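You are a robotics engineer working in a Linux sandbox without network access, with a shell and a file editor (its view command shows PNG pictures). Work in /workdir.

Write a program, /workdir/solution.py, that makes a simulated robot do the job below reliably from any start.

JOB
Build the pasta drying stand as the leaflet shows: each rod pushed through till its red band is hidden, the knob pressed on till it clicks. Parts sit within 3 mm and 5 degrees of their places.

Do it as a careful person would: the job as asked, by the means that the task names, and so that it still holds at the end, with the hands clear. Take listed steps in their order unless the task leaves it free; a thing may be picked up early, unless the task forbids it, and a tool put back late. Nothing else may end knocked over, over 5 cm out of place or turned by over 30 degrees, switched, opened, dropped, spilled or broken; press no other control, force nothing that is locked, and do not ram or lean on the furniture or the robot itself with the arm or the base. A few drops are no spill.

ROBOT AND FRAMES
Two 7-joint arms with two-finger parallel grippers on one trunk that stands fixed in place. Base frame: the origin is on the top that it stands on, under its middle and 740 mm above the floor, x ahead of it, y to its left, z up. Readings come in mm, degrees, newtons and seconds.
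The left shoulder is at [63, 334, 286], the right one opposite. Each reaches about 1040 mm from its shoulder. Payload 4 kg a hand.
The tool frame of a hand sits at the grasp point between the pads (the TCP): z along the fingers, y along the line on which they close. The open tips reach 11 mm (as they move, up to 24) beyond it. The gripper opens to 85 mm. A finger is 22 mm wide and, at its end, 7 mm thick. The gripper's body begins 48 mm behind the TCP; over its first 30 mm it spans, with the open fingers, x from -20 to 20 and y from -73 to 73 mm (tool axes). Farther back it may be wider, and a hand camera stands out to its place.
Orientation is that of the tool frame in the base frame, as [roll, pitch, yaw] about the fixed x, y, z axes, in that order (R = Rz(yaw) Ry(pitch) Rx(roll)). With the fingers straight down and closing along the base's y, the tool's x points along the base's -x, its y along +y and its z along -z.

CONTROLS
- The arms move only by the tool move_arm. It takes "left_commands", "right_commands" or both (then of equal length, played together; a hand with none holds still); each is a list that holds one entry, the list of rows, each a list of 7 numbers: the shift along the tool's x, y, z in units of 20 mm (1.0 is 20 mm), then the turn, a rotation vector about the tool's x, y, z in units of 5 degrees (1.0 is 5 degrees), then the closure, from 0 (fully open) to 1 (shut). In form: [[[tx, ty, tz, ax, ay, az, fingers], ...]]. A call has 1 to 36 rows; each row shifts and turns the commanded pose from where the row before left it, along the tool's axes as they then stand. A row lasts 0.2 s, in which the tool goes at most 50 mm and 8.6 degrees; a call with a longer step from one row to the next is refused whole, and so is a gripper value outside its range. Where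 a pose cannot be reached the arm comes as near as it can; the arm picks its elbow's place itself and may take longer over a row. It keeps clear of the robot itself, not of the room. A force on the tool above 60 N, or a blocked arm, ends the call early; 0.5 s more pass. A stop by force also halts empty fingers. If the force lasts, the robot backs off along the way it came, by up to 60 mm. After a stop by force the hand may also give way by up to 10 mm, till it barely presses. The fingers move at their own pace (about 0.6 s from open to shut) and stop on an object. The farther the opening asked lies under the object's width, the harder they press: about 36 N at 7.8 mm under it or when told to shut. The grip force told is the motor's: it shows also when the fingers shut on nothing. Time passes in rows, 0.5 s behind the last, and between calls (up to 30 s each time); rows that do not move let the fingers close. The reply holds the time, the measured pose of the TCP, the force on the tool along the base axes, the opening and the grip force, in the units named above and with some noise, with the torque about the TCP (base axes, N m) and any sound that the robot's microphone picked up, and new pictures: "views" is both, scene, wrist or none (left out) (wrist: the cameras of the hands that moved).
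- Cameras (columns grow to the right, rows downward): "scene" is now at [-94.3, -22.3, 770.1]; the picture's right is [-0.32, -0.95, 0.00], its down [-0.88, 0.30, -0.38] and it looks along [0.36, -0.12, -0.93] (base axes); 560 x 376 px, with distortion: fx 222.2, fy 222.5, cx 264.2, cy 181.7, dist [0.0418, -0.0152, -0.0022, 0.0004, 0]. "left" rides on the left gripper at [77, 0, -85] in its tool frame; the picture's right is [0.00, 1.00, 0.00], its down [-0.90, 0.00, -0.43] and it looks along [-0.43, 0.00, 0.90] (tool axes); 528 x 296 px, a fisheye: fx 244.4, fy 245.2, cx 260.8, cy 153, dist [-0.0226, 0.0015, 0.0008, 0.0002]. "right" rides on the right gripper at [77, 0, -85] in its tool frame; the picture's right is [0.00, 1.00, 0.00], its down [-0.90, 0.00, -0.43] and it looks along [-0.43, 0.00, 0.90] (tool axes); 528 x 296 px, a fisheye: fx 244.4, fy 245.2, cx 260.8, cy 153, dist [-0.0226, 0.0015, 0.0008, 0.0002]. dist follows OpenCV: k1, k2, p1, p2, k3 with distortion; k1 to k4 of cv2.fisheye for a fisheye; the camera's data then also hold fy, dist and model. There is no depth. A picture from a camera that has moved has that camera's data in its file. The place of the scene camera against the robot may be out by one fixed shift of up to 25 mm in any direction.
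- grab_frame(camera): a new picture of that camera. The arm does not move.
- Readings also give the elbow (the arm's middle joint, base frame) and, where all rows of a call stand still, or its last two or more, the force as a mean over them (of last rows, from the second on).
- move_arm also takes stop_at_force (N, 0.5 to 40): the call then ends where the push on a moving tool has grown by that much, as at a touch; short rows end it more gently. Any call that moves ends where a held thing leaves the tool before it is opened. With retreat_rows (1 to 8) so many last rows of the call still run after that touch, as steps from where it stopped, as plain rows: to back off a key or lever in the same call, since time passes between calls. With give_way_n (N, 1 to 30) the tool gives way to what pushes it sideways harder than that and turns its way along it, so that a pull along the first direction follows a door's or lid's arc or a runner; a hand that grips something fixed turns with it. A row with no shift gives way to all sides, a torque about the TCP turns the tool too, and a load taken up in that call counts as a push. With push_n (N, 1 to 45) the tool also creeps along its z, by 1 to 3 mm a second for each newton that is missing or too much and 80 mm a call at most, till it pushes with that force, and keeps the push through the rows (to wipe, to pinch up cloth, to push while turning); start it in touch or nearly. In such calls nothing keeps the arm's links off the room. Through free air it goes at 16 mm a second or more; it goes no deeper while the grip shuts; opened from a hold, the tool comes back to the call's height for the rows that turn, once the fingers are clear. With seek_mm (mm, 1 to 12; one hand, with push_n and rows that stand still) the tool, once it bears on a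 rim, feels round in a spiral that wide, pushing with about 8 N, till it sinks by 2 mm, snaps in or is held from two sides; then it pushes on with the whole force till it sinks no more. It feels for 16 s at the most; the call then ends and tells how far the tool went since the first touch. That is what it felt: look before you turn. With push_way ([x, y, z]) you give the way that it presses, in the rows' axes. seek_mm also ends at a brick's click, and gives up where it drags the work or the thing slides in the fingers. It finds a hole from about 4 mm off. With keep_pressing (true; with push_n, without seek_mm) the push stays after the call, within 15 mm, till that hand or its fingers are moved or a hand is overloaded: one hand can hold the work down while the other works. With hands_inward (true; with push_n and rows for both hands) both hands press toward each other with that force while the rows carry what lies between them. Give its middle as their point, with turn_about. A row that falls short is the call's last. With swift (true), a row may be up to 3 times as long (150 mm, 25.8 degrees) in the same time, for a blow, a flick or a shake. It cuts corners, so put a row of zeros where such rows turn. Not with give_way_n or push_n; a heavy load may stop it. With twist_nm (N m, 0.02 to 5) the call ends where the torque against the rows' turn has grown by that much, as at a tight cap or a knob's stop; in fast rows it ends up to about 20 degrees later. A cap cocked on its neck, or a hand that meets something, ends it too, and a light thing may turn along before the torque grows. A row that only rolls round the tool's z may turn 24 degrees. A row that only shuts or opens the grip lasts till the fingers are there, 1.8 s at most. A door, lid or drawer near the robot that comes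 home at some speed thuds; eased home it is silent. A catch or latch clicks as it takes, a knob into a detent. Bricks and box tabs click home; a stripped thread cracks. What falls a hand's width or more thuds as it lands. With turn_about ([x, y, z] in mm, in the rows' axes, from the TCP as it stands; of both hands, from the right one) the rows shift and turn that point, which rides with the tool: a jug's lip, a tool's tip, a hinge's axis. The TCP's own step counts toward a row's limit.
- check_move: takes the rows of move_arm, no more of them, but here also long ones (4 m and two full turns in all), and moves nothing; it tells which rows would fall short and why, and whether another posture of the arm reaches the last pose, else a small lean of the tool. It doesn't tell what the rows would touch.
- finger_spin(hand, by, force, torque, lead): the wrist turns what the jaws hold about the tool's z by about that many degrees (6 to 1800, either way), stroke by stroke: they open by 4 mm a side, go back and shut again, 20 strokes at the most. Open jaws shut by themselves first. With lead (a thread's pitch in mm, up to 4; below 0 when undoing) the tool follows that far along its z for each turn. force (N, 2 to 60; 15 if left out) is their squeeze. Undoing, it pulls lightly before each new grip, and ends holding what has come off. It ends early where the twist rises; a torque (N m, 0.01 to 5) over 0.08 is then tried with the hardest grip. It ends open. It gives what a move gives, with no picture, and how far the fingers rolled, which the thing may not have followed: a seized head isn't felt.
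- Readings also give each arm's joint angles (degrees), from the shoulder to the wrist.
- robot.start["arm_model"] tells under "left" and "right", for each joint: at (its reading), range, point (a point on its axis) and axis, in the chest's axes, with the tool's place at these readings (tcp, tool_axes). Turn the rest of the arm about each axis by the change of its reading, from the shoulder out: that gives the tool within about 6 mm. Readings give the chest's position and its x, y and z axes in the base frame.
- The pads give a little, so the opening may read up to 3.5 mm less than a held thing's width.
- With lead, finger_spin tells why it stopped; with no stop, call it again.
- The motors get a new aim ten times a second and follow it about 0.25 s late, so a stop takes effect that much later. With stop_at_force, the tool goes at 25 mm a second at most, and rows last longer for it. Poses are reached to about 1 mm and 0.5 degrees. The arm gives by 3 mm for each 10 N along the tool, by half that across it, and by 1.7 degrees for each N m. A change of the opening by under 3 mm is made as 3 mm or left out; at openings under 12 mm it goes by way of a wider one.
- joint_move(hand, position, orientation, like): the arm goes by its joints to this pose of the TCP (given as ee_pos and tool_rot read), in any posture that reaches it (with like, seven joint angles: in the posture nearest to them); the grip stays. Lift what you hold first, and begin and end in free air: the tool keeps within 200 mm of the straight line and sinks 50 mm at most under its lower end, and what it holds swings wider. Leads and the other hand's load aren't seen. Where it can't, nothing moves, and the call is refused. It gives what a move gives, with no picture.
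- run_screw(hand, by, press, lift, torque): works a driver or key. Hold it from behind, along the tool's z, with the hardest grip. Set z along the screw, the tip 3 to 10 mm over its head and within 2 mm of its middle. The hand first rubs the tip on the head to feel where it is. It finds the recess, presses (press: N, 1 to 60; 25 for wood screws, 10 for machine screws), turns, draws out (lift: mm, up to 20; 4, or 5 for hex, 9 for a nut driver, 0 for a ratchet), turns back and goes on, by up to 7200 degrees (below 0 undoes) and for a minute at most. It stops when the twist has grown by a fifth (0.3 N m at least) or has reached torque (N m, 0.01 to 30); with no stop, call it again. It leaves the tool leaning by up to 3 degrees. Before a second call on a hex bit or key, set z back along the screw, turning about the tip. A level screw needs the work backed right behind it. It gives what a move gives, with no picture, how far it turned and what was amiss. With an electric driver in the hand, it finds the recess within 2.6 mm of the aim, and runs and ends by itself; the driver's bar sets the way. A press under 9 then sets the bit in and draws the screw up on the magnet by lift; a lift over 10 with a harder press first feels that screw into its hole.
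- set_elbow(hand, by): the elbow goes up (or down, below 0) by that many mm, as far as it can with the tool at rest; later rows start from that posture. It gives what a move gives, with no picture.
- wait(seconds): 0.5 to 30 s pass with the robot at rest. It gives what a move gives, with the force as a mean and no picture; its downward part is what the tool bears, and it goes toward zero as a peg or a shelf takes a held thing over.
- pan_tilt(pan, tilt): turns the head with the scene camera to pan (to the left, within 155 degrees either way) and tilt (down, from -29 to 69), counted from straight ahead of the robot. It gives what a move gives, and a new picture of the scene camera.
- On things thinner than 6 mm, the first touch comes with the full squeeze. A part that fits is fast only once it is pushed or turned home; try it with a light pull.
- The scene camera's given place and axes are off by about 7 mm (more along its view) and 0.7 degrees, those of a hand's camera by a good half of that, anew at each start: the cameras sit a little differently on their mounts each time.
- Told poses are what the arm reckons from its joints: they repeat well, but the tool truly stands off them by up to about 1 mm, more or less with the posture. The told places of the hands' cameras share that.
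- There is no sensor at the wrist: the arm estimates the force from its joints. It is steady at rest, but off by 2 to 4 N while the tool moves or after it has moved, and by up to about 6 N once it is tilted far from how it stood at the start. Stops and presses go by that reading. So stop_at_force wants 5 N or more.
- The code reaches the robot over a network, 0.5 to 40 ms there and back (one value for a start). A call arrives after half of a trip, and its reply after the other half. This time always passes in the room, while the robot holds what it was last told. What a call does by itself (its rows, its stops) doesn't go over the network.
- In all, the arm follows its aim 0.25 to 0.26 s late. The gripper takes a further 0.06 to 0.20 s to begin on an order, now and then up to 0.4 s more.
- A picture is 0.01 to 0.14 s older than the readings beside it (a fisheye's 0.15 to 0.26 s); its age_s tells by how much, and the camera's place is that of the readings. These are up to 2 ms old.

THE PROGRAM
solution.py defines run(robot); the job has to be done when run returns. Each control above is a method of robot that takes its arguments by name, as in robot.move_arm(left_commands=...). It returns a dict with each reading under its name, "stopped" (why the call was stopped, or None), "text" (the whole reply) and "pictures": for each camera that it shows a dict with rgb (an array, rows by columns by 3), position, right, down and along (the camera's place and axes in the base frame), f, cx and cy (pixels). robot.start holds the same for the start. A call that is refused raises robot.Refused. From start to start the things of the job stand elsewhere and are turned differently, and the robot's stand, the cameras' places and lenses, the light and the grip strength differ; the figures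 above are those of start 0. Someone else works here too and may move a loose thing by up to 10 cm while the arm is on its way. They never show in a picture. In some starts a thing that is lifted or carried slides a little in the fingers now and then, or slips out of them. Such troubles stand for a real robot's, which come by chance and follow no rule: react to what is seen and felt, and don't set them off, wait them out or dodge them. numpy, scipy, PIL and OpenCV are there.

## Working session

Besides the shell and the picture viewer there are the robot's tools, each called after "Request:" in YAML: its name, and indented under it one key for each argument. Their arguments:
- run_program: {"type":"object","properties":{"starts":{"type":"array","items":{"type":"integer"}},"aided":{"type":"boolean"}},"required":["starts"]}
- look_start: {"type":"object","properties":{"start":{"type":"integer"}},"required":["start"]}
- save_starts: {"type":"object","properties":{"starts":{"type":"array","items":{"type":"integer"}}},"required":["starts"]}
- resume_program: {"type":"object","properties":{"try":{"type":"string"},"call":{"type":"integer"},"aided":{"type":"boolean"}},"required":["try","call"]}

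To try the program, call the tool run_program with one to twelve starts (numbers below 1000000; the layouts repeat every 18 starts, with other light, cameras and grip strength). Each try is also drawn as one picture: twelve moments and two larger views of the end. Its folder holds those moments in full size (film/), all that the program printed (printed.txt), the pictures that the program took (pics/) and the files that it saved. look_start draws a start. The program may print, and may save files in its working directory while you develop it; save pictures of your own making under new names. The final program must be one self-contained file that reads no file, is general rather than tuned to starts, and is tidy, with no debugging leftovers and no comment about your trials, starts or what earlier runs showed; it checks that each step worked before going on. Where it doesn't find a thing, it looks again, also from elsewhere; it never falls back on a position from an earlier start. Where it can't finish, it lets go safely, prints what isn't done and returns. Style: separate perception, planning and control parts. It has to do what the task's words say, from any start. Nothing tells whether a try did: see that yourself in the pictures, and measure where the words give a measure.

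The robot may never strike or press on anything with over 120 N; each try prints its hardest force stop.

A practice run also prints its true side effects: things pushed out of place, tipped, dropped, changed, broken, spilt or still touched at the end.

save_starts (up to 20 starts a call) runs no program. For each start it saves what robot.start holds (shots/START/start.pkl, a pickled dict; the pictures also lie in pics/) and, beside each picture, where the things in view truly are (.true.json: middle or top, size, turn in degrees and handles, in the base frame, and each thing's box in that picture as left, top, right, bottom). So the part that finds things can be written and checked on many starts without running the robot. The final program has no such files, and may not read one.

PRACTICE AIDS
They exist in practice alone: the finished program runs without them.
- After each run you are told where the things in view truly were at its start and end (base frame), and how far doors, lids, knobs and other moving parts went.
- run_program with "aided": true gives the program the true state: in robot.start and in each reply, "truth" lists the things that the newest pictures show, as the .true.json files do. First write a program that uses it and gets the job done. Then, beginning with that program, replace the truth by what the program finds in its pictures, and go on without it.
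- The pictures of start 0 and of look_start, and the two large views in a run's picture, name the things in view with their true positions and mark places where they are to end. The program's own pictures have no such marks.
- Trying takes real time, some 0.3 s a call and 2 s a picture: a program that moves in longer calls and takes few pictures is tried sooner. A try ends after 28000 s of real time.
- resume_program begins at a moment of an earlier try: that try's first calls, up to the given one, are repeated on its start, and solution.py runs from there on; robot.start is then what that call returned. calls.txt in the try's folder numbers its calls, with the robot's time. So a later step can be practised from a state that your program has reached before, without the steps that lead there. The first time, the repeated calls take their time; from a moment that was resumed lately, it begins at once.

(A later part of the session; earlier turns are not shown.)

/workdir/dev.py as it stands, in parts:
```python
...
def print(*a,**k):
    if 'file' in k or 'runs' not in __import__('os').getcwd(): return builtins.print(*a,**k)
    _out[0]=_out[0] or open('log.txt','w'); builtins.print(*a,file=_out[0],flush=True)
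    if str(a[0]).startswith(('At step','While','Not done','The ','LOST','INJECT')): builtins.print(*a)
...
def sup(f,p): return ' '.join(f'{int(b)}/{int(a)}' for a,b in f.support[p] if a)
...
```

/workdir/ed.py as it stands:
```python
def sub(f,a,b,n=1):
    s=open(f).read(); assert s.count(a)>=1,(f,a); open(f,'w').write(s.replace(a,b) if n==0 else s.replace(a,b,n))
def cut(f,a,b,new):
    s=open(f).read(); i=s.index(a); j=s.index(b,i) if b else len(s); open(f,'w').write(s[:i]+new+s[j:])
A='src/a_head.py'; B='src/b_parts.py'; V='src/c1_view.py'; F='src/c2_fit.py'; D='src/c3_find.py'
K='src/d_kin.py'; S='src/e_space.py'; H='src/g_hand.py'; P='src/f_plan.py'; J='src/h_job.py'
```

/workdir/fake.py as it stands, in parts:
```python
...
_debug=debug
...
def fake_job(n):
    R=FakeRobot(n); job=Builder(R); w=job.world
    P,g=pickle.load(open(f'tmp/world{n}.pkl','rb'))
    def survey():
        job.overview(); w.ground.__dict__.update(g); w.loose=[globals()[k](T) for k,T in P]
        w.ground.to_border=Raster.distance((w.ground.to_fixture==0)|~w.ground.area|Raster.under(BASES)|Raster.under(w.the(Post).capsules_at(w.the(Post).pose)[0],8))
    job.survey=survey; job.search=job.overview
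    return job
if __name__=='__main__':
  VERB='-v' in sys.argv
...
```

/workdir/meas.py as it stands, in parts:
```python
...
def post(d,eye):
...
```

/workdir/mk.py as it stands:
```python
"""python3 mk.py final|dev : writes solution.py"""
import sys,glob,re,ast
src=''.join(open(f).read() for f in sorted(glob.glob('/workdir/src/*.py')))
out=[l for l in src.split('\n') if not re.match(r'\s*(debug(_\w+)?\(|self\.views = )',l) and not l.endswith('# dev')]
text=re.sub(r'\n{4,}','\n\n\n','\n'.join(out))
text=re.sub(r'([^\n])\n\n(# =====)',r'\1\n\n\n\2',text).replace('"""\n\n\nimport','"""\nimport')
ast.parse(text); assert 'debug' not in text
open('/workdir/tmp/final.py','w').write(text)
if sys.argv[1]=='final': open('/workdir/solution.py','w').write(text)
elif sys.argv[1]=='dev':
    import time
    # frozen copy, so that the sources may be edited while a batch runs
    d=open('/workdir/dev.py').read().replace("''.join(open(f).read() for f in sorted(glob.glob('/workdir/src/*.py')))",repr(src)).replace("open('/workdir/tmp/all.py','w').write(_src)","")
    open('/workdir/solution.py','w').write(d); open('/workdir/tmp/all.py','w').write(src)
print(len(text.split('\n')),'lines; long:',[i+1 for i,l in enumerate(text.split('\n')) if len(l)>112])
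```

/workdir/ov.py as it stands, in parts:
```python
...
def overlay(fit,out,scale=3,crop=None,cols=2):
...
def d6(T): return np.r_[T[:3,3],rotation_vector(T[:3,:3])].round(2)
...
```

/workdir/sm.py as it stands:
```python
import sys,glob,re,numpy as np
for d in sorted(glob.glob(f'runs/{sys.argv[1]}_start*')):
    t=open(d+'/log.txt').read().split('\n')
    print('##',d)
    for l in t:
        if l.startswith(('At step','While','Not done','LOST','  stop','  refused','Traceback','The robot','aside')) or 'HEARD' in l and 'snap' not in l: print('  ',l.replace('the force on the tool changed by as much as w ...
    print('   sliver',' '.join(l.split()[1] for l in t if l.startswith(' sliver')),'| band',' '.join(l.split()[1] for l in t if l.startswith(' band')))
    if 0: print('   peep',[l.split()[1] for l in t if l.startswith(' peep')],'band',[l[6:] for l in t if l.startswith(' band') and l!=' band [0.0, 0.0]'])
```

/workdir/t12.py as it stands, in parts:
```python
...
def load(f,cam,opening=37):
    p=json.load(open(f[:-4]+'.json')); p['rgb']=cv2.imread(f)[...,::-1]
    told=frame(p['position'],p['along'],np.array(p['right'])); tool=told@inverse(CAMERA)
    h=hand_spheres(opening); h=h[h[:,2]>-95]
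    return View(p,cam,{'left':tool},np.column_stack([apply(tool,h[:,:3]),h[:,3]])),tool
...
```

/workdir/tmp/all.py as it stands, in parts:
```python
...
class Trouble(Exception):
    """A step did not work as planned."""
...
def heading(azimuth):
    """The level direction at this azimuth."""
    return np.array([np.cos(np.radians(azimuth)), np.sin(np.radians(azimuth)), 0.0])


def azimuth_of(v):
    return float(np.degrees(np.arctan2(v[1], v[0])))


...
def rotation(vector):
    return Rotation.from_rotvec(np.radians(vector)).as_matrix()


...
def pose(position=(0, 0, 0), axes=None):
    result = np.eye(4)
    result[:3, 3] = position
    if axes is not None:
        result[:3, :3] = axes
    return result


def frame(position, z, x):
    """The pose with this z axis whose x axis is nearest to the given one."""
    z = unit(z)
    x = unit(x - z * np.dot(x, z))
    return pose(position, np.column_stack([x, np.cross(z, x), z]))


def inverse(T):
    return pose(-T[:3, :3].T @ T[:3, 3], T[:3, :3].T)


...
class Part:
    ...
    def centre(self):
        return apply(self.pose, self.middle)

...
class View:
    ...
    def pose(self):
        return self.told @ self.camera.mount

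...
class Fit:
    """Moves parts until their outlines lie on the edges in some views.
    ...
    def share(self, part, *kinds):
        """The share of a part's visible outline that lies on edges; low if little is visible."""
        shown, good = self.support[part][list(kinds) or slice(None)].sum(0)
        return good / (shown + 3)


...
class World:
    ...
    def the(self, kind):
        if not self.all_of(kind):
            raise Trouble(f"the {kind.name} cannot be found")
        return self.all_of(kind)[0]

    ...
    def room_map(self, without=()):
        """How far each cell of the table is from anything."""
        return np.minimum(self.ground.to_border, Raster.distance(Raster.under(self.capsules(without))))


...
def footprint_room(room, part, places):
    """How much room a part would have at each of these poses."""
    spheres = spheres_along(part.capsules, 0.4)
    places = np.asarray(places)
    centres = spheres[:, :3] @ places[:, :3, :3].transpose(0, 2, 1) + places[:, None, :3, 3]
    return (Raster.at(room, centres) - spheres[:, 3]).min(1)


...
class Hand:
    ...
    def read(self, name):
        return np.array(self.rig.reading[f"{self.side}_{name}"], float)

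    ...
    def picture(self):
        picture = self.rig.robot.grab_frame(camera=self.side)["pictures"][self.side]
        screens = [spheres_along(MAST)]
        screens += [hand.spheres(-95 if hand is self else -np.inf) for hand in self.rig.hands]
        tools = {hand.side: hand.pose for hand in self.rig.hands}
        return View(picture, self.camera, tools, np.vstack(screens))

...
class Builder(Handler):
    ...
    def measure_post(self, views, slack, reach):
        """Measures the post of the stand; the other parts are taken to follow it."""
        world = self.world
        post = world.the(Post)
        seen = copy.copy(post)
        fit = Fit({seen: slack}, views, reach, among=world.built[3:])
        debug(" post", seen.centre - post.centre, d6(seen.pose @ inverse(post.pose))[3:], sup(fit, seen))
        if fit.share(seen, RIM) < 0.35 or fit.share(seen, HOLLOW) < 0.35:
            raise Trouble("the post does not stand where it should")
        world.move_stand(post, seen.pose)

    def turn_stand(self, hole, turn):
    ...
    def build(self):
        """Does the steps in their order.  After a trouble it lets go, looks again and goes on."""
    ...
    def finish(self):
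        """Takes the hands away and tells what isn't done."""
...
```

View /workdir/tmp/m.png

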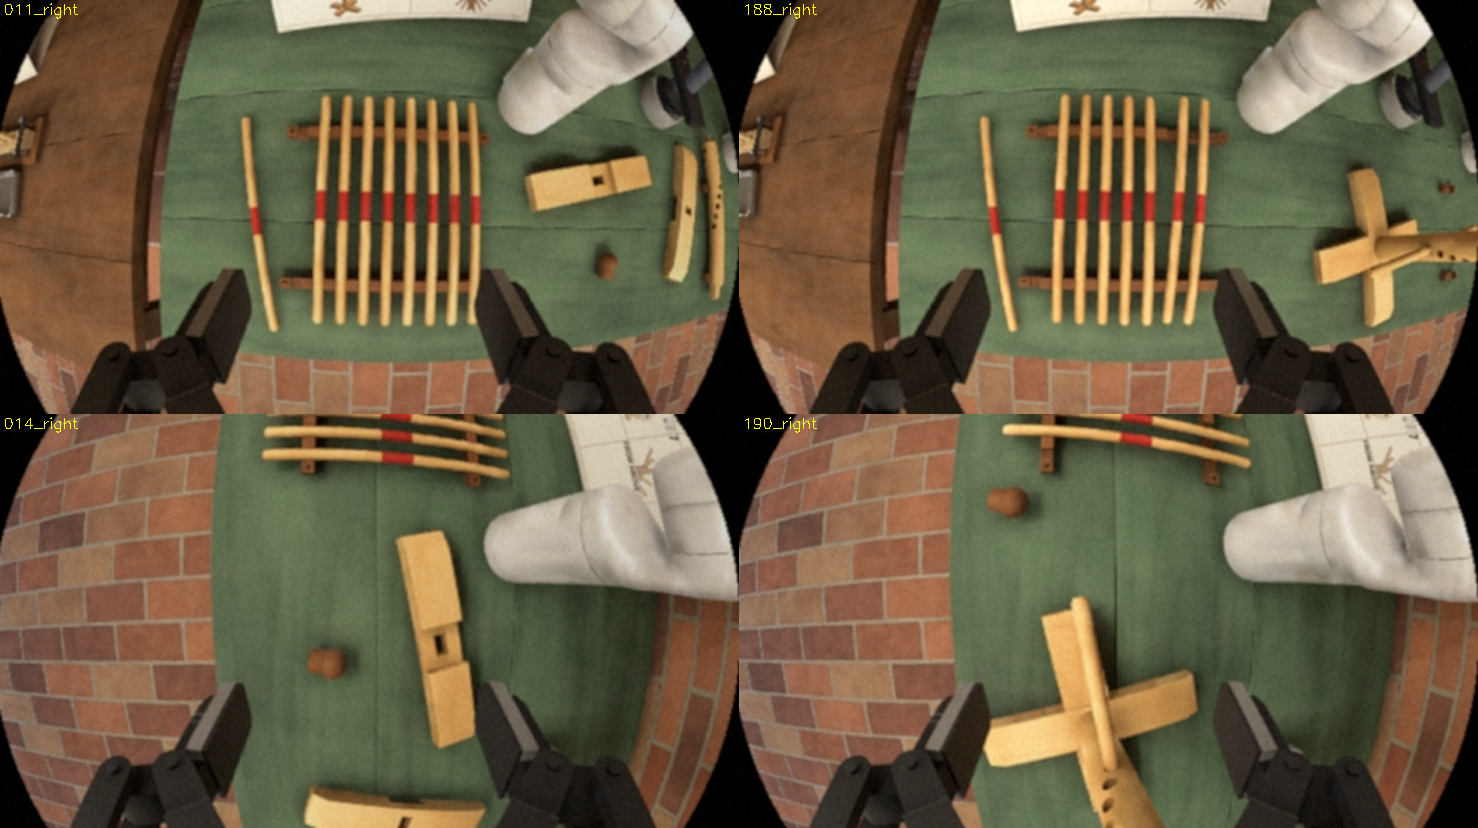

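```bash
cd /workdir && cat > tmp/p1.py <<'EOF'
exec(open('/workdir/ov.py').read())
import json
from PIL import Image
def pic(path):
    d=json.load(open(path+'.json')); d['rgb']=np.array(Image.open(path+'.png').convert('RGB')); return d
class R:
    def __init__(s,p): s.p=p
    def grab_frame(s,camera): return {'pictures':{camera:pic(s.p)}}
job=pickle.load(open('runs/037_start151/trouble2.pkl','rb'))
for name in ('197_left','216_left'):
  job.rig.robot=R('runs/037_start151/pics/'+name)
  v=job.left.picture(); post=job.world.the(Post)
  for reach in (7,5,3.5,2.5):
    seen=copy.copy(post); fit=Fit({seen:[4,4,0.5,0.2,0.2,5]},[v],reach,among=job.world.built[3:])
    print(name,reach,seen.centre-post.centre,d6(seen.pose@inverse(post.pose))[3:],sup(fit,seen))
    if reach==7 and name[0]=='1': overlay(fit,'tmp/o.png',3,(130,0,400,296))
EOF
python3 tmp/p1.py
```

```text
197_left 7 [-0.68 -1.74  0.34] [ 0.51 -0.17 -9.94] 26/93 33/70
197_left 5 [-0.53 -1.79  0.34] [ 0.51 -0.17 -9.99] 25/93 34/70
197_left 3.5 [1.79 0.12 0.32] [-0.11 -0.1   0.16] 54/94 74/84
197_left 2.5 [1.8  0.11 0.32] [-0.11 -0.1   0.15] 55/94 74/84
216_left 7 [1.33 0.3  0.3 ] [-0.11 -0.06  0.39] 54/95 75/84
216_left 5 [1.38 0.29 0.3 ] [-0.11 -0.06  0.41] 55/95 75/84
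216_left 3.5 [1.33 0.31 0.3 ] [-0.11 -0.05  0.43] 53/95 75/84
216_left 2.5 [1.42 0.29 0.3 ] [-0.12 -0.06  0.47] 54/95 75/84
```

```bash
cd /workdir && cat > tmp/e1.py <<'EOF'
from ed import *
sub(J,'''        """Measures the post of the stand; the other parts are taken to follow it."""
        world = self.world
        post = world.the(Post)
        seen = copy.copy(post)
        fit = Fit({seen: slack}, views, reach, among=world.built[3:])
''','''        """Measures the post of the stand; the other parts are taken to follow it.

        Edges in the background can lead a wide search astray, so a narrow one is made as well.
        """
        world = self.world
        post = world.the(Post)
        fits = [Fit({copy.copy(post): slack}, views, each, among=world.built[3:]) for each in (reach, 2.8)]
        fit = max(fits, key=lambda fit: fit.share(*fit.parts))
        seen, = fit.parts
''')
EOF
PYTHONPATH=. python3 tmp/e1.py && python3 mk.py dev
```

```text
2754 lines; long: []
```

Request:
run_program:
  starts: [153,154,155,156,157,158,159,160,161]

```text
start 153: the program ran to its end; ended at 875 s after 544 calls; force stops 0; side effects: none; picture: runs/038_start153/film.png
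truly, at the start (base frame, mm): lower foot bar middle [232.0, 39.0, 15.0], turned -23.0 degrees; upper foot bar middle [314.0, 290.0, 15.0], turned -178.0 degrees; drilled post middle [269.0, 412.0, 27.0], turned 90.0 degrees; drying rod middle [252.0, -533.0, 6.0], turned -159.0 degrees; drying rod middle [184.0, -91.0, 6.0], turned -168.0 degrees; drying rod middle [275.0, -348.0, 18.0], turned 180.0 degrees; drying rod middle [275.0, -319.0, 18.0], turned 180.0 degrees; drying rod middle [275.0, -291.0, 18.0], turned 180.0 degrees; drying rod middle [275.0, -262.0, 18.0], turned 180.0 degrees; drying rod middle [275.0, -233.0, 18.0], turned 180.0 degrees; drying rod middle [275.0, -204.0, 18.0], turned 180.0 degrees; drying rod middle [275.0, -175.0, 18.0], turned 180.0 degrees; acorn knob middle [278.0, 203.0, 17.0], turned 99.0 degrees
truly, at the end (base frame, mm): lower foot bar middle [287.0, -15.0, 15.0], turned -29.0 degrees; upper foot bar middle [287.0, -15.0, 15.0], turned 61.0 degrees; drilled post middle [287.0, -15.0, 174.0], turned -31.0 degrees; drying rod middle [286.0, -15.0, 311.0], turned 130.0 degrees; drying rod middle [287.0, -16.0, 211.0], turned 29.0 degrees; drying rod middle [286.0, -15.0, 291.0], turned 110.0 degrees; drying rod middle [287.0, -15.0, 271.0], turned 90.0 degrees; drying rod middle [287.0, -15.0, 251.0], turned 70.0 degrees; drying rod middle [287.0, -16.0, 231.0], turned 49.0 degrees; drying rod middle [286.0, -16.0, 191.0], turned 9.0 degrees; drying rod middle [287.0, -15.0, 171.0], turned -10.0 degrees; drying rod middle [287.0, -14.0, 151.0], turned -30.0 degrees; acorn knob middle [287.0, -15.0, 353.0], turned -47.0 degrees
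The stand is built.

start 154: the program ran to its end; ended at 1012 s after 578 calls; force stops 0; side effects: none; picture: runs/038_start154/film.png
truly, at the start (base frame, mm): lower foot bar middle [359.0, -249.0, 15.0], turned 102.0 degrees; upper foot bar middle [181.0, 78.0, 15.0], turned 180.0 degrees; drilled post middle [219.0, 162.0, 27.0], turned 90.0 degrees; drying rod middle [225.0, -657.0, 18.0], turned 180.0 degrees; drying rod middle [126.0, -745.0, 6.0], turned -19.0 degrees; drying rod middle [225.0, -598.0, 18.0], turned 180.0 degrees; drying rod middle [225.0, -569.0, 18.0], turned 180.0 degrees; drying rod middle [225.0, -541.0, 18.0], turned 180.0 degrees; drying rod middle [225.0, -512.0, 18.0], turned 180.0 degrees; drying rod middle [64.0, -168.0, 6.0], turned -34.0 degrees; drying rod middle [247.0, -239.0, 6.0], turned -88.0 degrees; drying rod middle [225.0, -425.0, 18.0], turned 180.0 degrees; acorn knob middle [317.0, -68.0, 17.0], turned -120.0 degrees; leaflet middle [-166.0, -510.0, 133.0], turned 81.0 degrees
truly, at the end (base frame, mm): lower foot bar middle [277.0, -89.0, 15.0], turned 145.0 degrees; upper foot bar middle [277.0, -89.0, 15.0], turned 55.0 degrees; drilled post middle [277.0, -89.0, 174.0], turned -37.0 degrees; drying rod middle [277.0, -89.0, 251.0], turned 64.0 degrees; drying rod middle [277.0, -89.0, 291.0], turned -77.0 degrees; drying rod middle [278.0, -89.0, 231.0], turned 43.0 degrees; drying rod middle [278.0, -89.0, 191.0], turned 3.0 degrees; drying rod middle [277.0, -89.0, 211.0], turned 24.0 degrees; drying rod middle [277.0, -89.0, 171.0], turned -16.0 degrees; drying rod middle [278.0, -89.0, 311.0], turned -56.0 degrees; drying rod middle [277.0, -88.0, 271.0], turned -96.0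 degrees; drying rod middle [277.0, -88.0, 151.0], turned -36.0 degrees; acorn knob middle [277.0, -89.0, 353.0], turned 100.0 degrees; brood frame middle [135.0, 711.0, 65.0], turned 90.0 degrees
At step 1: the fingers missed the knob.
The stand is built.

start 155: the program ran to its end; ended at 831 s after 493 calls; force stops 0; side effects: none; picture: runs/038_start155/film.png
truly, at the start (base frame, mm): lower foot bar middle [77.0, -161.0, 15.0], turned 31.0 degrees; upper foot bar middle [196.0, 37.0, 15.0], turned -4.0 degrees; drilled post middle [219.0, 162.0, 27.0], turned 90.0 degrees; drying rod middle [245.0, -739.0, 6.0], turned 167.0 degrees; drying rod middle [201.0, -657.0, 18.0], turned 0.0 degrees; drying rod middle [225.0, -598.0, 18.0], turned 180.0 degrees; drying rod middle [225.0, -569.0, 18.0], turned 180.0 degrees; drying rod middle [225.0, -541.0, 18.0], turned 180.0 degrees; drying rod middle [225.0, -512.0, 18.0], turned 180.0 degrees; drying rod middle [225.0, -483.0, 18.0], turned 180.0 degrees; drying rod middle [225.0, -454.0, 18.0], turned 180.0 degrees; drying rod middle [225.0, -425.0, 18.0], turned 180.0 degrees; acorn knob middle [239.0, -367.0, 17.0], turned -92.0 degrees
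truly, at the end (base frame, mm): lower foot bar middle [277.0, -97.0, 15.0], turned 147.0 degrees; upper foot bar middle [277.0, -97.0, 15.0], turned 57.0 degrees; drilled post middle [277.0, -97.0, 174.0], turned -35.0 degrees; drying rod middle [276.0, -99.0, 291.0], turned 105.0 degrees; drying rod middle [278.0, -98.0, 311.0], turned 125.0 degrees; drying rod middle [277.0, -98.0, 271.0], turned 85.0 degrees; drying rod middle [277.0, -98.0, 251.0], turned 65.0 degrees; drying rod middle [276.0, -97.0, 211.0], turned 25.0 degrees; drying rod middle [277.0, -98.0, 231.0], turned 45.0 degrees; drying rod middle [277.0, -97.0, 191.0], turned 6.0 degrees; drying rod middle [276.0, -97.0, 171.0], turned -14.0 degrees; drying rod middle [276.0, -97.0, 151.0], turned -35.0 degrees; acorn knob middle [277.0, -97.0, 353.0], turned 20.0 degrees; brood frame middle [135.0, 711.0, 65.0], turned 90.0 degrees
The stand is built.

start 156: the program ran to its end; ended at 963 s after 578 calls; force stops 0; side effects: none; picture: runs/038_start156/film.png
truly, at the start (base frame, mm): lower foot bar middle [104.0, -227.0, 15.0], turned 2.0 degrees; upper foot bar middle [288.0, -36.0, 15.0], turned -119.0 degrees; drilled post middle [219.0, 162.0, 27.0], turned 90.0 degrees; drying rod middle [228.0, -733.0, 6.0], turned -173.0 degrees; drying rod middle [225.0, -626.0, 18.0], turned -180.0 degrees; drying rod middle [225.0, -597.0, 18.0], turned -180.0 degrees; drying rod middle [225.0, -568.0, 18.0], turned -180.0 degrees; drying rod middle [225.0, -541.0, 18.0], turned 180.0 degrees; drying rod middle [225.0, -512.0, 18.0], turned 180.0 degrees; drying rod middle [225.0, -483.0, 18.0], turned 180.0 degrees; drying rod middle [225.0, -454.0, 18.0], turned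 180.0 degrees; drying rod middle [225.0, -425.0, 18.0], turned 180.0 degrees; acorn knob middle [357.0, -311.0, 17.0], turned -39.0 degrees
truly, at the end (base frame, mm): lower foot bar middle [279.0, -83.0, 15.0], turned -33.0 degrees; upper foot bar middle [279.0, -83.0, 15.0], turned 57.0 degrees; drilled post middle [279.0, -83.0, 174.0], turned -35.0 degrees; drying rod middle [279.0, -82.0, 311.0], turned 125.0 degrees; drying rod middle [279.0, -82.0, 291.0], turned 106.0 degrees; drying rod middle [279.0, -83.0, 271.0], turned 86.0 degrees; drying rod middle [279.0, -83.0, 231.0], turned 45.0 degrees; drying rod middle [279.0, -82.0, 251.0], turned 65.0 degrees; drying rod middle [280.0, -83.0, 211.0], turned 25.0 degrees; drying rod middle [279.0, -83.0, 191.0], turned 5.0 degrees; drying rod middle [278.0, -83.0, 171.0], turned -15.0 degrees; drying rod middle [279.0, -83.0, 151.0], turned -35.0 degrees; acorn knob middle [279.0, -83.0, 353.0], turned 36.0 degrees; brood frame middle [135.0, 711.0, 65.0], turned 90.0 degrees
At step 2: the foot bars are not where they were.
The stand is built.

start 157: the program ran to its end; ended at 787 s after 493 calls; force stops 0; side effects: none; picture: runs/038_start157/film.png
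truly, at the start (base frame, mm): lower foot bar middle [178.0, 75.0, 15.0], turned -73.0 degrees; upper foot bar middle [408.0, 107.0, 15.0], turned -75.0 degrees; drilled post middle [269.0, 412.0, 27.0], turned 90.0 degrees; drying rod middle [275.0, -407.0, 18.0], turned 180.0 degrees; drying rod middle [275.0, -377.0, 18.0], turned 180.0 degrees; drying rod middle [275.0, -348.0, 18.0], turned 180.0 degrees; drying rod middle [225.0, -510.0, 6.0], turned -160.0 degrees; drying rod middle [275.0, -291.0, 18.0], turned 180.0 degrees; drying rod middle [275.0, -262.0, 18.0], turned 180.0 degrees; drying rod middle [275.0, -233.0, 18.0], turned 180.0 degrees; drying rod middle [275.0, -204.0, 18.0], turned 180.0 degrees; drying rod middle [275.0, -138.0, 6.0], turned 4.0 degrees; acorn knob middle [351.0, 479.0, 17.0], turned -51.0 degrees
truly, at the end (base frame, mm): lower foot bar middle [301.0, 17.0, 15.0], turned -23.0 degrees; upper foot bar middle [301.0, 17.0, 15.0], turned 67.0 degrees; drilled post middle [301.0, 17.0, 174.0], turned -25.0 degrees; drying rod middle [301.0, 17.0, 291.0], turned 115.0 degrees; drying rod middle [302.0, 16.0, 271.0], turned 95.0 degrees; drying rod middle [302.0, 16.0, 251.0], turned 75.0 degrees; drying rod middle [301.0, 16.0, 311.0], turned 135.0 degrees; drying rod middle [301.0, 17.0, 231.0], turned 55.0 degrees; drying rod middle [301.0, 17.0, 211.0], turned 35.0 degrees; drying rod middle [301.0, 17.0, 191.0], turned 15.0 degrees; drying rod middle [301.0, 17.0, 171.0], turned -5.0 degrees; drying rod middle [300.0, 16.0, 151.0], turned 155.0 degrees; acorn knob middle [301.0, 17.0, 353.0], turned 36.0 degrees
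The stand is built.

start 158: the program ran to its end; ended at 883 s after 546 calls; force stops 0; side effects: none; picture: runs/038_start158/film.png
truly, at the start (base frame, mm): lower foot bar middle [182.0, -241.0, 15.0], turned 107.0 degrees; upper foot bar middle [273.0, 92.0, 15.0], turned 4.0 degrees; drilled post middle [219.0, 162.0, 27.0], turned 90.0 degrees; drying rod middle [108.0, -761.0, 6.0], turned -177.0 degrees; drying rod middle [225.0, -627.0, 18.0], turned 180.0 degrees; drying rod middle [225.0, -598.0, 18.0], turned 180.0 degrees; drying rod middle [225.0, -569.0, 18.0], turned 180.0 degrees; drying rod middle [225.0, -541.0, 18.0], turned 180.0 degrees; drying rod middle [225.0, -512.0, 18.0], turned 180.0 degrees; drying rod middle [338.0, -193.0, 6.0], turned 106.0 degrees; drying rod middle [225.0, -454.0, 18.0], turned 180.0 degrees; drying rod middle [225.0, -425.0, 18.0], turned 180.0 degrees; acorn knob middle [94.0, -44.0, 17.0], turned -131.0 degrees
truly, at the end (base frame, mm): lower foot bar middle [280.0, -189.0, 15.0], turned 132.0 degrees; upper foot bar middle [280.0, -189.0, 15.0], turned 42.0 degrees; drilled post middle [280.0, -189.0, 174.0], turned -49.0 degrees; drying rod middle [281.0, -189.0, 311.0], turned 111.0 degrees; drying rod middle [280.0, -188.0, 271.0], turned 72.0 degrees; drying rod middle [280.0, -190.0, 291.0], turned 92.0 degrees; drying rod middle [281.0, -189.0, 251.0], turned 51.0 degrees; drying rod middle [281.0, -189.0, 231.0], turned 31.0 degrees; drying rod middle [280.0, -189.0, 211.0], turned 11.0 degrees; drying rod middle [280.0, -189.0, 151.0], turned 131.0 degrees; drying rod middle [280.0, -189.0, 191.0], turned -9.0 degrees; drying rod middle [280.0, -190.0, 171.0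], turned -29.0 degrees; acorn knob middle [280.0, -189.0, 353.0], turned -75.0 degrees; brood frame middle [135.0, 711.0, 65.0], turned 90.0 degrees
The stand is built.

start 159: the program ran to its end; ended at 902 s after 546 calls; force stops 0; side effects: none; picture: runs/038_start159/film.png
truly, at the start (base frame, mm): lower foot bar middle [308.0, -295.0, 15.0], turned -4.0 degrees; upper foot bar middle [256.0, 36.0, 15.0], turned 142.0 degrees; drilled post middle [269.0, 212.0, 27.0], turned 90.0 degrees; drying rod middle [275.0, -607.0, 18.0], turned 180.0 degrees; drying rod middle [275.0, -577.0, 18.0], turned 180.0 degrees; drying rod middle [275.0, -548.0, 18.0], turned 180.0 degrees; drying rod middle [209.0, -699.0, 6.0], turned -5.0 degrees; drying rod middle [275.0, -491.0, 18.0], turned 180.0 degrees; drying rod middle [275.0, -462.0, 18.0], turned 180.0 degrees; drying rod middle [275.0, -433.0, 18.0], turned 180.0 degrees; drying rod middle [275.0, -404.0, 18.0], turned 180.0 degrees; drying rod middle [275.0, -375.0, 18.0], turned 180.0 degrees; acorn knob middle [328.0, -134.0, 17.0], turned 28.0 degrees
truly, at the end (base frame, mm): lower foot bar middle [306.0, -158.0, 15.0], turned -48.0 degrees; upper foot bar middle [306.0, -158.0, 15.0], turned -138.0 degrees; drilled post middle [306.0, -158.0, 174.0], turned -49.0 degrees; drying rod middle [306.0, -158.0, 291.0], turned 91.0 degrees; drying rod middle [306.0, -158.0, 271.0], turned 72.0 degrees; drying rod middle [306.0, -159.0, 251.0], turned 51.0 degrees; drying rod middle [306.0, -158.0, 311.0], turned -68.0 degrees; drying rod middle [306.0, -158.0, 231.0], turned 31.0 degrees; drying rod middle [307.0, -158.0, 211.0], turned 11.0 degrees; drying rod middle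 [306.0, -158.0, 191.0], turned -9.0 degrees; drying rod middle [306.0, -158.0, 171.0], turned -29.0 degrees; drying rod middle [306.0, -158.0, 151.0], turned -49.0 degrees; acorn knob middle [306.0, -158.0, 353.0], turned 104.0 degrees
At step 1: the fingers missed the knob.
The stand is built.

start 160: the program ran to its end; ended at 913 s after 544 calls; force stops 0; side effects: none; picture: runs/038_start160/film.png
truly, at the start (base frame, mm): lower foot bar middle [156.0, -182.0, 15.0], turned -92.0 degrees; upper foot bar middle [236.0, 31.0, 15.0], turned 176.0 degrees; drilled post middle [219.0, 162.0, 27.0], turned 90.0 degrees; drying rod middle [225.0, -657.0, 18.0], turned 180.0 degrees; drying rod middle [225.0, -627.0, 18.0], turned 180.0 degrees; drying rod middle [225.0, -598.0, 18.0], turned 180.0 degrees; drying rod middle [225.0, -569.0, 18.0], turned 180.0 degrees; drying rod middle [244.0, -765.0, 6.0], turned -160.0 degrees; drying rod middle [225.0, -512.0, 18.0], turned 180.0 degrees; drying rod middle [225.0, -483.0, 18.0], turned 180.0 degrees; drying rod middle [225.0, -454.0, 18.0], turned 180.0 degrees; drying rod middle [244.0, -250.0, 6.0], turned 80.0 degrees; acorn knob middle [314.0, -101.0, 17.0], turned -71.0 degrees; leaflet middle [-136.0, -609.0, 133.0], turned 110.0 degrees
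truly, at the end (base frame, mm): lower foot bar middle [279.0, -101.0, 15.0], turned -36.0 degrees; upper foot bar middle [279.0, -101.0, 15.0], turned -126.0 degrees; drilled post middle [279.0, -101.0, 174.0], turned -38.0 degrees; drying rod middle [278.0, -101.0, 291.0], turned 102.0 degrees; drying rod middle [279.0, -100.0, 271.0], turned 82.0 degrees; drying rod middle [280.0, -100.0, 251.0], turned 62.0 degrees; drying rod middle [280.0, -101.0, 231.0], turned 42.0 degrees; drying rod middle [278.0, -101.0, 311.0], turned 122.0 degrees; drying rod middle [279.0, -100.0, 211.0], turned 23.0 degrees; drying rod middle [280.0, -100.0, 191.0], turned 2.0 degrees; drying rod middle [280.0, -100.0, 171.0], turned -18.0 degrees; drying rod middle [280.0, -101.0, 151.0], turned 142.0 degrees; acorn knob middle [279.0, -101.0, 353.0], turned -87.0 degrees; brood frame middle [135.0, 711.0, 65.0], turned 90.0 degrees
At step 1: the fingers missed the lower foot bar.
The stand is built.

start 161: the program ran to its end; ended at 914 s after 540 calls; force stops 0; side effects: none; picture: runs/038_start161/film.png
truly, at the start (base frame, mm): lower foot bar middle [187.0, -203.0, 15.0], turned 92.0 degrees; upper foot bar middle [348.0, -45.0, 15.0], turned 80.0 degrees; drilled post middle [219.0, 162.0, 27.0], turned 90.0 degrees; drying rod middle [173.0, -769.0, 6.0], turned 175.0 degrees; drying rod middle [225.0, -627.0, 18.0], turned 180.0 degrees; drying rod middle [225.0, -598.0, 18.0], turned 180.0 degrees; drying rod middle [225.0, -569.0, 18.0], turned 180.0 degrees; drying rod middle [261.0, -220.0, 6.0], turned -90.0 degrees; drying rod middle [225.0, -512.0, 18.0], turned 180.0 degrees; drying rod middle [225.0, -483.0, 18.0], turned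 180.0 degrees; drying rod middle [225.0, -454.0, 18.0], turned 180.0 degrees; drying rod middle [225.0, -425.0, 18.0], turned 180.0 degrees; acorn knob middle [100.0, -220.0, 17.0], turned -52.0 degrees
truly, at the end (base frame, mm): lower foot bar middle [239.0, -22.0, 15.0], turned 158.0 degrees; upper foot bar middle [239.0, -22.0, 15.0], turned -112.0 degrees; drilled post middle [239.0, -22.0, 174.0], turned -23.0 degrees; drying rod middle [239.0, -23.0, 311.0], turned 136.0 degrees; drying rod middle [240.0, -23.0, 291.0], turned 117.0 degrees; drying rod middle [240.0, -23.0, 271.0], turned 97.0 degrees; drying rod middle [240.0, -24.0, 251.0], turned 77.0 degrees; drying rod middle [238.0, -23.0, 151.0], turned -23.0 degrees; drying rod middle [239.0, -23.0, 231.0], turned 57.0 degrees; drying rod middle [238.0, -23.0, 211.0], turned 37.0 degrees; drying rod middle [239.0, -22.0, 191.0], turned 17.0 degrees; drying rod middle [239.0, -22.0, 171.0], turned -3.0 degrees; acorn knob middle [239.0, -22.0, 353.0], turned 18.0 degrees; brood frame middle [135.0, 711.0, 65.0], turned 90.0 degrees
The stand is built.
```

```bash
cd /workdir && python3 sm.py 038 && grep -n -E "not ready|blocked" runs/038_start*/log.txt | cut -c1-120; grep -n -B8 -A12 "foot bars are not" runs/038_start156/log.txt | cut -c1-200; grep -h "^rods" runs/037_start*/log.txt runs/038_start*/log.txt | cut -d']' -f1; grep -c "^shift" runs/03[78]_start*/log.txt | tr '\n' ' '
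```

```text
## runs/038_start153
   aside rod [300. 150.   6.]
   aside knob [408. 222.  17.]
     stop right stopped in row 6 (right hand): F 14.6 0.2 [-1.3  0.4 -2.9] 49.9 159.8
   sliver 0.63 1.59 0.77 0.6 0.87 1.42 1.92 0.32 1.42 1.79 1.41 | band 0.4 1.75 0.67 1.58 0.95 1.35 2.07 1.26 2.72 1.45
## runs/038_start154
   aside rod [ 264. -750.    6.]
   aside knob [ 300. -354.   17.]
   At step 1: the fingers missed the knob.
   aside knob [360. 234.  17.]
   aside rod [ 276. -318.    6.]
   sliver 0.76 1.4 1.36 0.31 0.56 1.0 1.18 0.73 0.72 1.46 | band 0.59 1.13 1.78 0.66 1.93 0.84 1.47 0.47 1.3
## runs/038_start155
   sliver 1.61 1.46 1.92 0.84 1.86 1.78 1.5 0.71 0.91 | band 1.13 0.75 1.11 0.45 1.7 1.68 1.5 0.01 0.71
## runs/038_start156
   aside upper foot bar [276. 246.  15.]
   At step 2: the foot bars are not where they were.
     stop right stopped in row 9 (right hand): F 7.73 0.43 [ 0.1 -1.   0.7] 11.5 604.4
   sliver 1.32 0.68 1.53 1.8 0.57 0.97 0.9 1.66 1.06 | band 2.1 1.15 1.61 1.65 1.12 1.63 0.82 1.68 2.3
## runs/038_start157
   sliver 0.37 1.76 1.46 1.26 1.36 1.42 1.24 1.61 1.8 | band 0.86 1.27 1.45 0.75 0.93 1.69 0.69 1.31 1.03
## runs/038_start158
   aside rod [228. -30.   6.]
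   aside knob [288. 246.  17.]
     stop right stopped in row 9 (right hand): F 6.5 0.33 [3.1 0.2 0.8] 11.5 640.6
   sliver 1.39 1.52 1.35 0.91 2.06 1.67 1.05 0.5 2.18 0.48 | band 1.41 2.11 1.2 0.66 1.76 1.64 1.29 0.38 1.55
## runs/038_start159
   aside knob [384.  90.  17.]
   At step 1: the fingers missed the knob.
   aside knob [372. 102.  17.]
   sliver 1.33 0.89 1.32 0.14 2.05 1.38 0.37 2.19 1.48 1.04 0.95 | band 1.23 1.03 1.25 1.94 0.68 1.45 1.55 1.36 1.81
## runs/038_start160
   aside rod [252. 102.   6.]
   aside knob [ 360. -354.   17.]
   At step 1: the fingers missed the lower foot bar.
   sliver 2.8 1.41 1.31 1.76 0.93 1.12 1.05 0.87 0.76 0.42 | band 1.44 1.17 1.6 0.73 1.92 1.94 1.62 0.72 0.67
## runs/038_start161
   aside rod [ 312. -270.    6.]
   aside upper foot bar [264. 258.  15.]
     stop left None 23.79 0.34 [ 1.4 -1.3 -0.9] 58.0 500.6
     stop left None 17.1 0.17 [ 0.  -1.1 -0.5] 58.0 557.8
   sliver 0.39 1.54 1.11 0.89 1.59 0.81 1.7 1.2 1.63 | band 0.45 1.06 0.97 0.22 1.05 1.28 1.44 1.19 1.18
runs/038_start161/log.txt:34:not ready left
12- hold [ 1.15  0.18  0.34  0.06 -0.28 -0.1 ] 43/67 9/28 49.9
13- hold [ 1.22  0.39  0.4   0.07 -0.29 -0.12] 44/68 8/28 49.9
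14-check lower foot bar [ 6.56 -0.8  -0.  ] 47/92 12/28
15-== step 1 done at 111.5 cpu 44
16-take upper foot bar right [276. 246.  15.] 0.0 74 111.5
17-check upper foot bar [-0.26 -0.16  0.  ] 74/90 27/28
18- hold [-0.15  0.49  0.23  0.09  0.07  0.07] 40/58 28/28 49.9
19- upper [ 0.55 -0.25 63.37  0.03  0.2  -0.02] 36/58 22/28 39/117 0/28
20:At step 2: the foot bars are not where they were.
21-== TROUBLE 1 at 137.9
22-found [('lower', 272, -77, 15, 0.9), ('upper', 277, 245, 15, 0.74), ('post', 218, 161, 26, 0.88), ('rod', 224, -425, 18, 0.97), ('rod', 224, -454, 18, 0.97), ('rod', 224, -541, 16, 0.95), ('rod', 2
23-take lower foot bar left [272. -77.  15.] 0.0 74 182.0
24-  swing left [ 34.  28. -32. 108.  17.  48. -50.] None
25-  swing left [ 47.  33. -28. 106.  20.  46. -56.] None
26-check lower foot bar [ 0.18 -0.22 -0.  ] 87/88 28/28
27- hold [ 0.44  0.31  1.37  0.32 -0.11 -0.02] 59/64 22/28 49.9
28- hold [-2.32  0.05 -0.02  0.07 -0.08 -0.02] 60/63 12/28 49.9
29-check lower foot bar [-0.82 -0.23 -0.  ] 73/88 28/28
30-== step 1 done at 217.3 cpu 54
31-take upper foot bar right [277. 245.  15.] 0.0 74 217.3
32-check upper foot bar [-1.59 -0.12  0.  ] 74/90 27/28
rods [ 0.41 -0.03 -0.93 -1.13 -0.66 -0.89 -0.72 -0.94 -0.45
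rods [ 0.73  0.39 -0.56 -1.01 -0.76 -0.47 -0.49 -1.11 -0.49
rods [ 0.21 -0.18  0.25  0.82 -0.81 -0.83 -0.19 -0.97 -1.06
rods [-0.06 -0.48  0.06  0.86 -0.96 -0.8  -0.01 -1.07 -1.16
rods [ 0.43 -0.47 -0.37  0.13  0.35  1.01  1.2   0.46  0.07
rods [ 0.54 -0.49 -0.05  0.24  0.44  1.13  0.55  0.62 -0.43
rods [ 0.18  0.73 -0.1   1.26  0.93 -0.44  0.68  1.44  0.31
rods [ 0.14  0.68 -0.25  1.4   0.64 -0.25  1.56  1.07  0.03
rods [ 0.31  0.84  0.81  0.08  0.71  0.17 -0.01  0.81  0.06
rods [ 0.04  0.82  0.64  0.43  0.75  0.74  0.19  0.94 -0.15
rods [-0.34  0.5  -0.64 -0.35 -1.03  0.41 -0.02 -0.45  0.3 
rods [-0.76  0.23 -0.52 -0.26 -0.3   0.28  0.39 -0.13  0.4 
rods [ 0.29  0.14  0.1   0.86 -0.03 -0.62 -0.78 -0.09 -0.11
rods [ 0.23  0.22  0.09  0.6   0.1  -0.13 -0.41 -0.07  0.23
rods [-0.09 -0.84 -0.84 -0.71  0.97  0.72  0.66  1.04  0.36
rods [ 0.13 -0.86 -0.6  -0.96  0.85  0.4   0.19  0.24  0.13
rods [ 0.31 -0.1   1.11 -0.75  0.04 -0.15  0.55  0.98  0.42
rods [ 0.43 -0.3   0.81 -0.94  0.33 -0.03  0.84  1.24  0.59
rods [-0.35  0.48 -0.44  0.36 -0.02  0.56  0.66  0.59  0.81
rods [-0.26  0.3  -0.41  0.21  0.42  0.36  1.4   0.96  0.79
rods [-0.31  0.53  0.64 -0.18 -0.12 -0.37  0.6   0.13  0.4 
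rods [-0.51  0.01  0.19  0.04  0.11  0.23  0.58  0.59 -0.29
rods [-0.27  0.   -0.03 -0.24 -0.16 -0.38 -0.21 -0.61 -0.94
rods [-0.76 -0.57  0.29 -0.56 -0.02 -0.37 -0.35 -0.44 -0.86
rods [-0.2  -0.47  0.31  0.36 -0.03  0.54  0.52  1.02  0.78
rods [-0.45 -1.    0.41  0.31  0.09  0.89  0.42  1.12  0.71
rods [-0.38 -0.11  0.61 -0.02 -0.2  -0.02 -0.9   0.23  0.51
rods [-0.7   0.27  0.35 -0.08 -0.3   0.07 -0.89 -0.16  0.2 
rods [-0.12  0.92  0.11  0.15  0.85  0.48  0.89 -0.21  0.06
rods [-0.3   0.08 -0.4  -0.21  0.57  0.32  0.37 -0.38  0.03
rods [ 0.07  0.64  0.13  1.23 -0.46 -0.74 -0.29  0.07 -0.18
rods [ 0.17  0.24  0.43  0.9  -0.59 -0.69 -0.13 -0.02 -0.27
rods [ 1.41  0.97  1.09  0.15  0.46  0.   -0.08 -0.05 -0.14
rods [ 0.94  0.56  0.56 -0.15  0.15  0.37  0.08 -0.2  -0.37
rods [-0.39  0.06 -0.07 -0.95 -0.09 -1.09 -0.27 -0.46  0.03
rods [-0.87 -0.69 -0.23 -1.03 -0.1  -1.25 -0.22 -0.37  0.05
runs/037_start144/log.txt:0 runs/037_start145/log.txt:0 runs/037_start146/log.txt:0 runs/037_start147/log.txt:0 runs/037_start148/log.txt:0 runs/037_start149/log.txt:0 runs/037_start150/log.txt:0 runs/037_start151/log.txt:0 runs/037_start152/log.txt:0 runs/038_start153/log.txt:0 runs/038_start154/log.txt:0 runs/038_start155/log.txt:0 runs/038_start156/log.txt:0 runs/038_start157/log.txt:0 runs/038_start158/log.txt:0 runs/038_start159/log.txt:0 runs/038_start160/log.txt:0 runs/038_start161/log.txt:0 
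```

View /workdir/runs/038_start155/film.png

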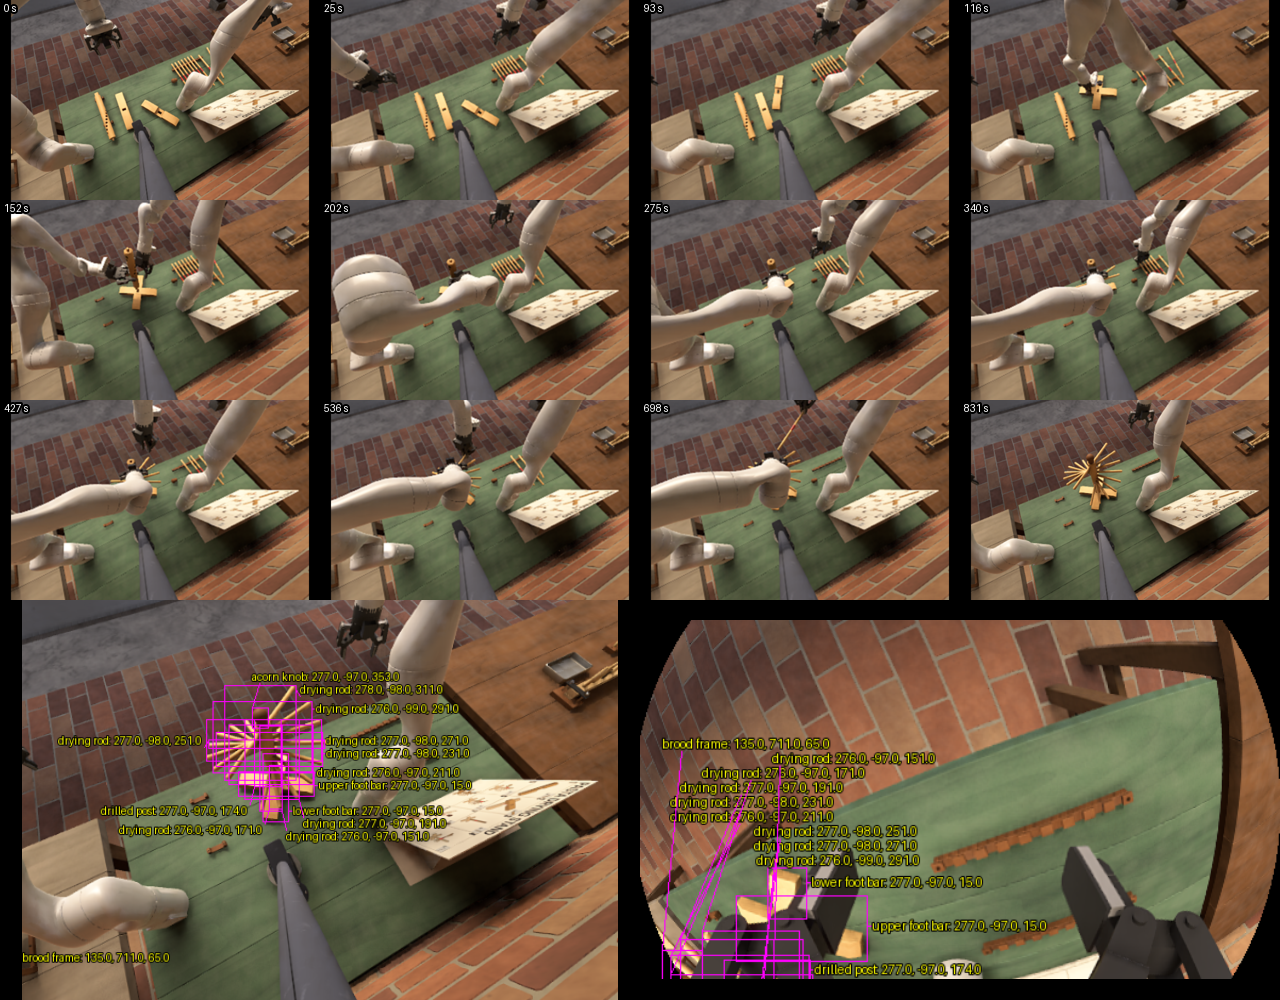

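```bash
cd /workdir && cat > fuzz.py <<'EOF'
# random layouts for the kinematic stand-in
_s=open('/workdir/fake.py').read(); exec(_s[:_s.index("if __name__=='__main__':")])
def flat(kind,xy,az,rng):
    if issubclass(kind,Bar): return frame([*xy,0],Z,heading(az))
    if kind is Post: return frame(np.r_[xy,19]-138*heading(az),heading(az),rotation(rng.uniform(0,360)*heading(az))@Z)
    return frame([*xy,kind.width/2],heading(az),Z)
def drop(w,part,rng,box=None,near=None,margin=8):
    for _ in range(400):
        if near is None: xy=rng.uniform(box[0],box[1]); az=rng.uniform(0,360)
        else: xy=part.centre[:2]+rng.uniform(30,near)*heading(rng.uniform(0,360))[:2]; az=azimuth_of(part.pose[:3,0 if isinstance(part,Bar) else 2])+rng.uniform(-20,20)
        T=flat(type(part),xy,az,rng)
        if footprint_room(w.room_map([part]),part,[T])[0]>margin: part.pose=T; return True
    return False
def fuzz_job(seed):
    rng=np.random.default_rng(seed); n=int(rng.integers(18)); job=fake_job(n); w=job.world; base=job.survey
    def survey():
        base()
        keep=list(w.loose); movers=[p for p in keep if isinstance(p,(Bar,Knob)) or isinstance(p,Rod) and p.centre[2]<12]
        rack=[p for p in keep if isinstance(p,Rod) and p not in movers]
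        if len(rack)>6 and rng.random()<0.5: movers.append(rack[rng.integers(len(rack))])
        w.loose=[p for p in keep if p not in movers]
        movers.sort(key=lambda p:-p.width)
        for p in movers:
            box={LowerBar:((70,-320),(400,300)),UpperBar:((100,-300),(410,500)),Knob:((0,-420),(460,490)),Rod:((60,-780),(445,60))}[type(p)]
            assert drop(w,p,rng,box) or drop(w,p,rng,((0,-800),(480,500))),p.name
            w.loose.append(p)
        print('  layout',n,[(p.name[:5],*p.centre[:2].round().astype(int).tolist()) for p in movers])
    job.survey=survey
    take=job.take; count=[0]; when=set(rng.integers(1,16,2).tolist())
    def mtake(hand,grip):
        count[0]+=1
        if count[0] in when and drop(w,grip.part,rng,near=100,margin=3):
            print('  moved',grip.part.name,grip.part.centre.round()); raise Trouble('moved')
        take(hand,grip)
    job.take=mtake
    return job
def debug(*a):
    if VERB or a[0] in ('site','aside'): _debug('  ',*a)
if __name__=='__main__':
  VERB='-v' in sys.argv
  for n in [int(a) for a in sys.argv[1:] if a!='-v']:
    t0=time.time(); print('SEED',n)
    try:
        job=fuzz_job(n); job.build(); job.finish(); R=job.rig.robot
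        print('  time',round(R.t),'calls',R.calls,'pics',R.pics,'swings',R.swings,'cpu',round(time.time()-t0),flush=True)
    except Exception: traceback.print_exc(file=sys.stdout)
EOF
(OMP_NUM_THREADS=1 nohup python3 fuzz.py $(seq 0 2 59) > tmp/za.txt 2>&1 &) ; (OMP_NUM_THREADS=1 nohup python3 fuzz.py $(seq 1 2 59) > tmp/zb.txt 2>&1 &) ; sleep 570; cat tmp/za.txt tmp/zb.txt | grep -v -E "HEARD|moved|aside|site|layout" | cut -c1-150
```

```text
SEED 0
The stand is built.
  time 794 calls 393 pics 172 swings 3 cpu 44
SEED 2
The stand is built.
  time 752 calls 369 pics 166 swings 21 cpu 32
SEED 4
At step 12: there is no way to move the rod.
At step 12: there is no way to move the rod.
At step 12: there is no way to move the rod.
At step 12: there is no way to move the rod.
At step 12: there is no way to move the rod.
At step 12: there is no way to move the rod.
At step 12: there is no way to move the rod.
At step 12: there is no way to move the rod.
At step 12: there is no way to move the rod.
At step 12: there is no way to move the rod.
At step 12: there is no way to move the rod.
At step 12: there is no way to move the rod.
Not done: rod: 1 of 9 not fitted; knob: 1 of 1 not fitted; the rods were not all seen to be centred; the knob has not clicked.
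  time 1252 calls 639 pics 233 swings 80 cpu 90
SEED 6
The stand is built.
  time 810 calls 413 pics 169 swings 16 cpu 38
SEED 8
The stand is built.
  time 799 calls 385 pics 174 swings 11 cpu 45
SEED 10
At step 4: the left arm has no free path to [284. -27. 236.].
At step 12: there is no way to move the rod.
At step 12: there is no way to move the rod.
At step 12: there is no way to move the rod.
At step 12: there is no way to move the rod.
At step 12: there is no way to move the rod.
At step 12: there is no way to move the rod.
At step 12: there is no way to move the rod.
At step 12: there is no way to move the rod.
At step 12: there is no way to move the rod.
At step 12: there is no way to move the rod.
At step 12: there is no way to move the rod.
At step 12: there is no way to move the rod.
Not done: rod: 1 of 9 not fitted; knob: 1 of 1 not fitted; the rods were not all seen to be centred; the knob has not clicked.
  time 1273 calls 592 pics 245 swings 54 cpu 154
SEED 12
The stand is built.
  time 711 calls 360 pics 158 swings 16 cpu 41
SEED 14
At step 12: the left arm has no free path to [183.  91.  90.].
The stand is built.
  time 918 calls 444 pics 186 swings 14 cpu 58
SEED 1
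The stand is built.
  time 817 calls 419 pics 174 swings 14 cpu 48
SEED 3
The stand is built.
  time 796 calls 380 pics 168 swings 16 cpu 72
SEED 5
The stand is built.
  time 739 calls 360 pics 168 swings 2 cpu 41
SEED 7
The stand is built.
  time 738 calls 366 pics 162 swings 5 cpu 35
SEED 9
The stand is built.
  time 749 calls 368 pics 166 swings 19 cpu 45
SEED 11
The stand is built.
  time 820 calls 400 pics 174 swings 11 cpu 34
SEED 13
The stand is built.
  time 758 calls 380 pics 166 swings 14 cpu 39
SEED 15
The stand is built.
  time 826 calls 406 pics 172 swings 14 cpu 57
SEED 17
At step 12: there is no way to move the rod.
At step 12: there is no way to move the rod.
At step 12: there is no way to move the rod.
At step 12: there is no way to move the rod.
At step 12: there is no way to move the rod.
At step 12: there is no way to move the rod.
At step 12: there is no way to move the rod.
At step 12: there is no way to move the rod.
At step 12: there is no way to move the rod.
At step 12: there is no way to move the rod.
At step 12: there is no way to move the rod.
At step 12: there is no way to move the rod.
At step 12: there is no way to move the rod.
Not done: rod: 1 of 9 not fitted; knob: 1 of 1 not fitted; the rods were not all seen to be centred; the knob has not clicked.
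  time 1234 calls 595 pics 243 swings 58 cpu 81
SEED 19
The stand is built.
  time 793 calls 389 pics 174 swings 16 cpu 35
SEED 21
The stand is built.
  time 771 calls 391 pics 170 swings 15 cpu 34
```

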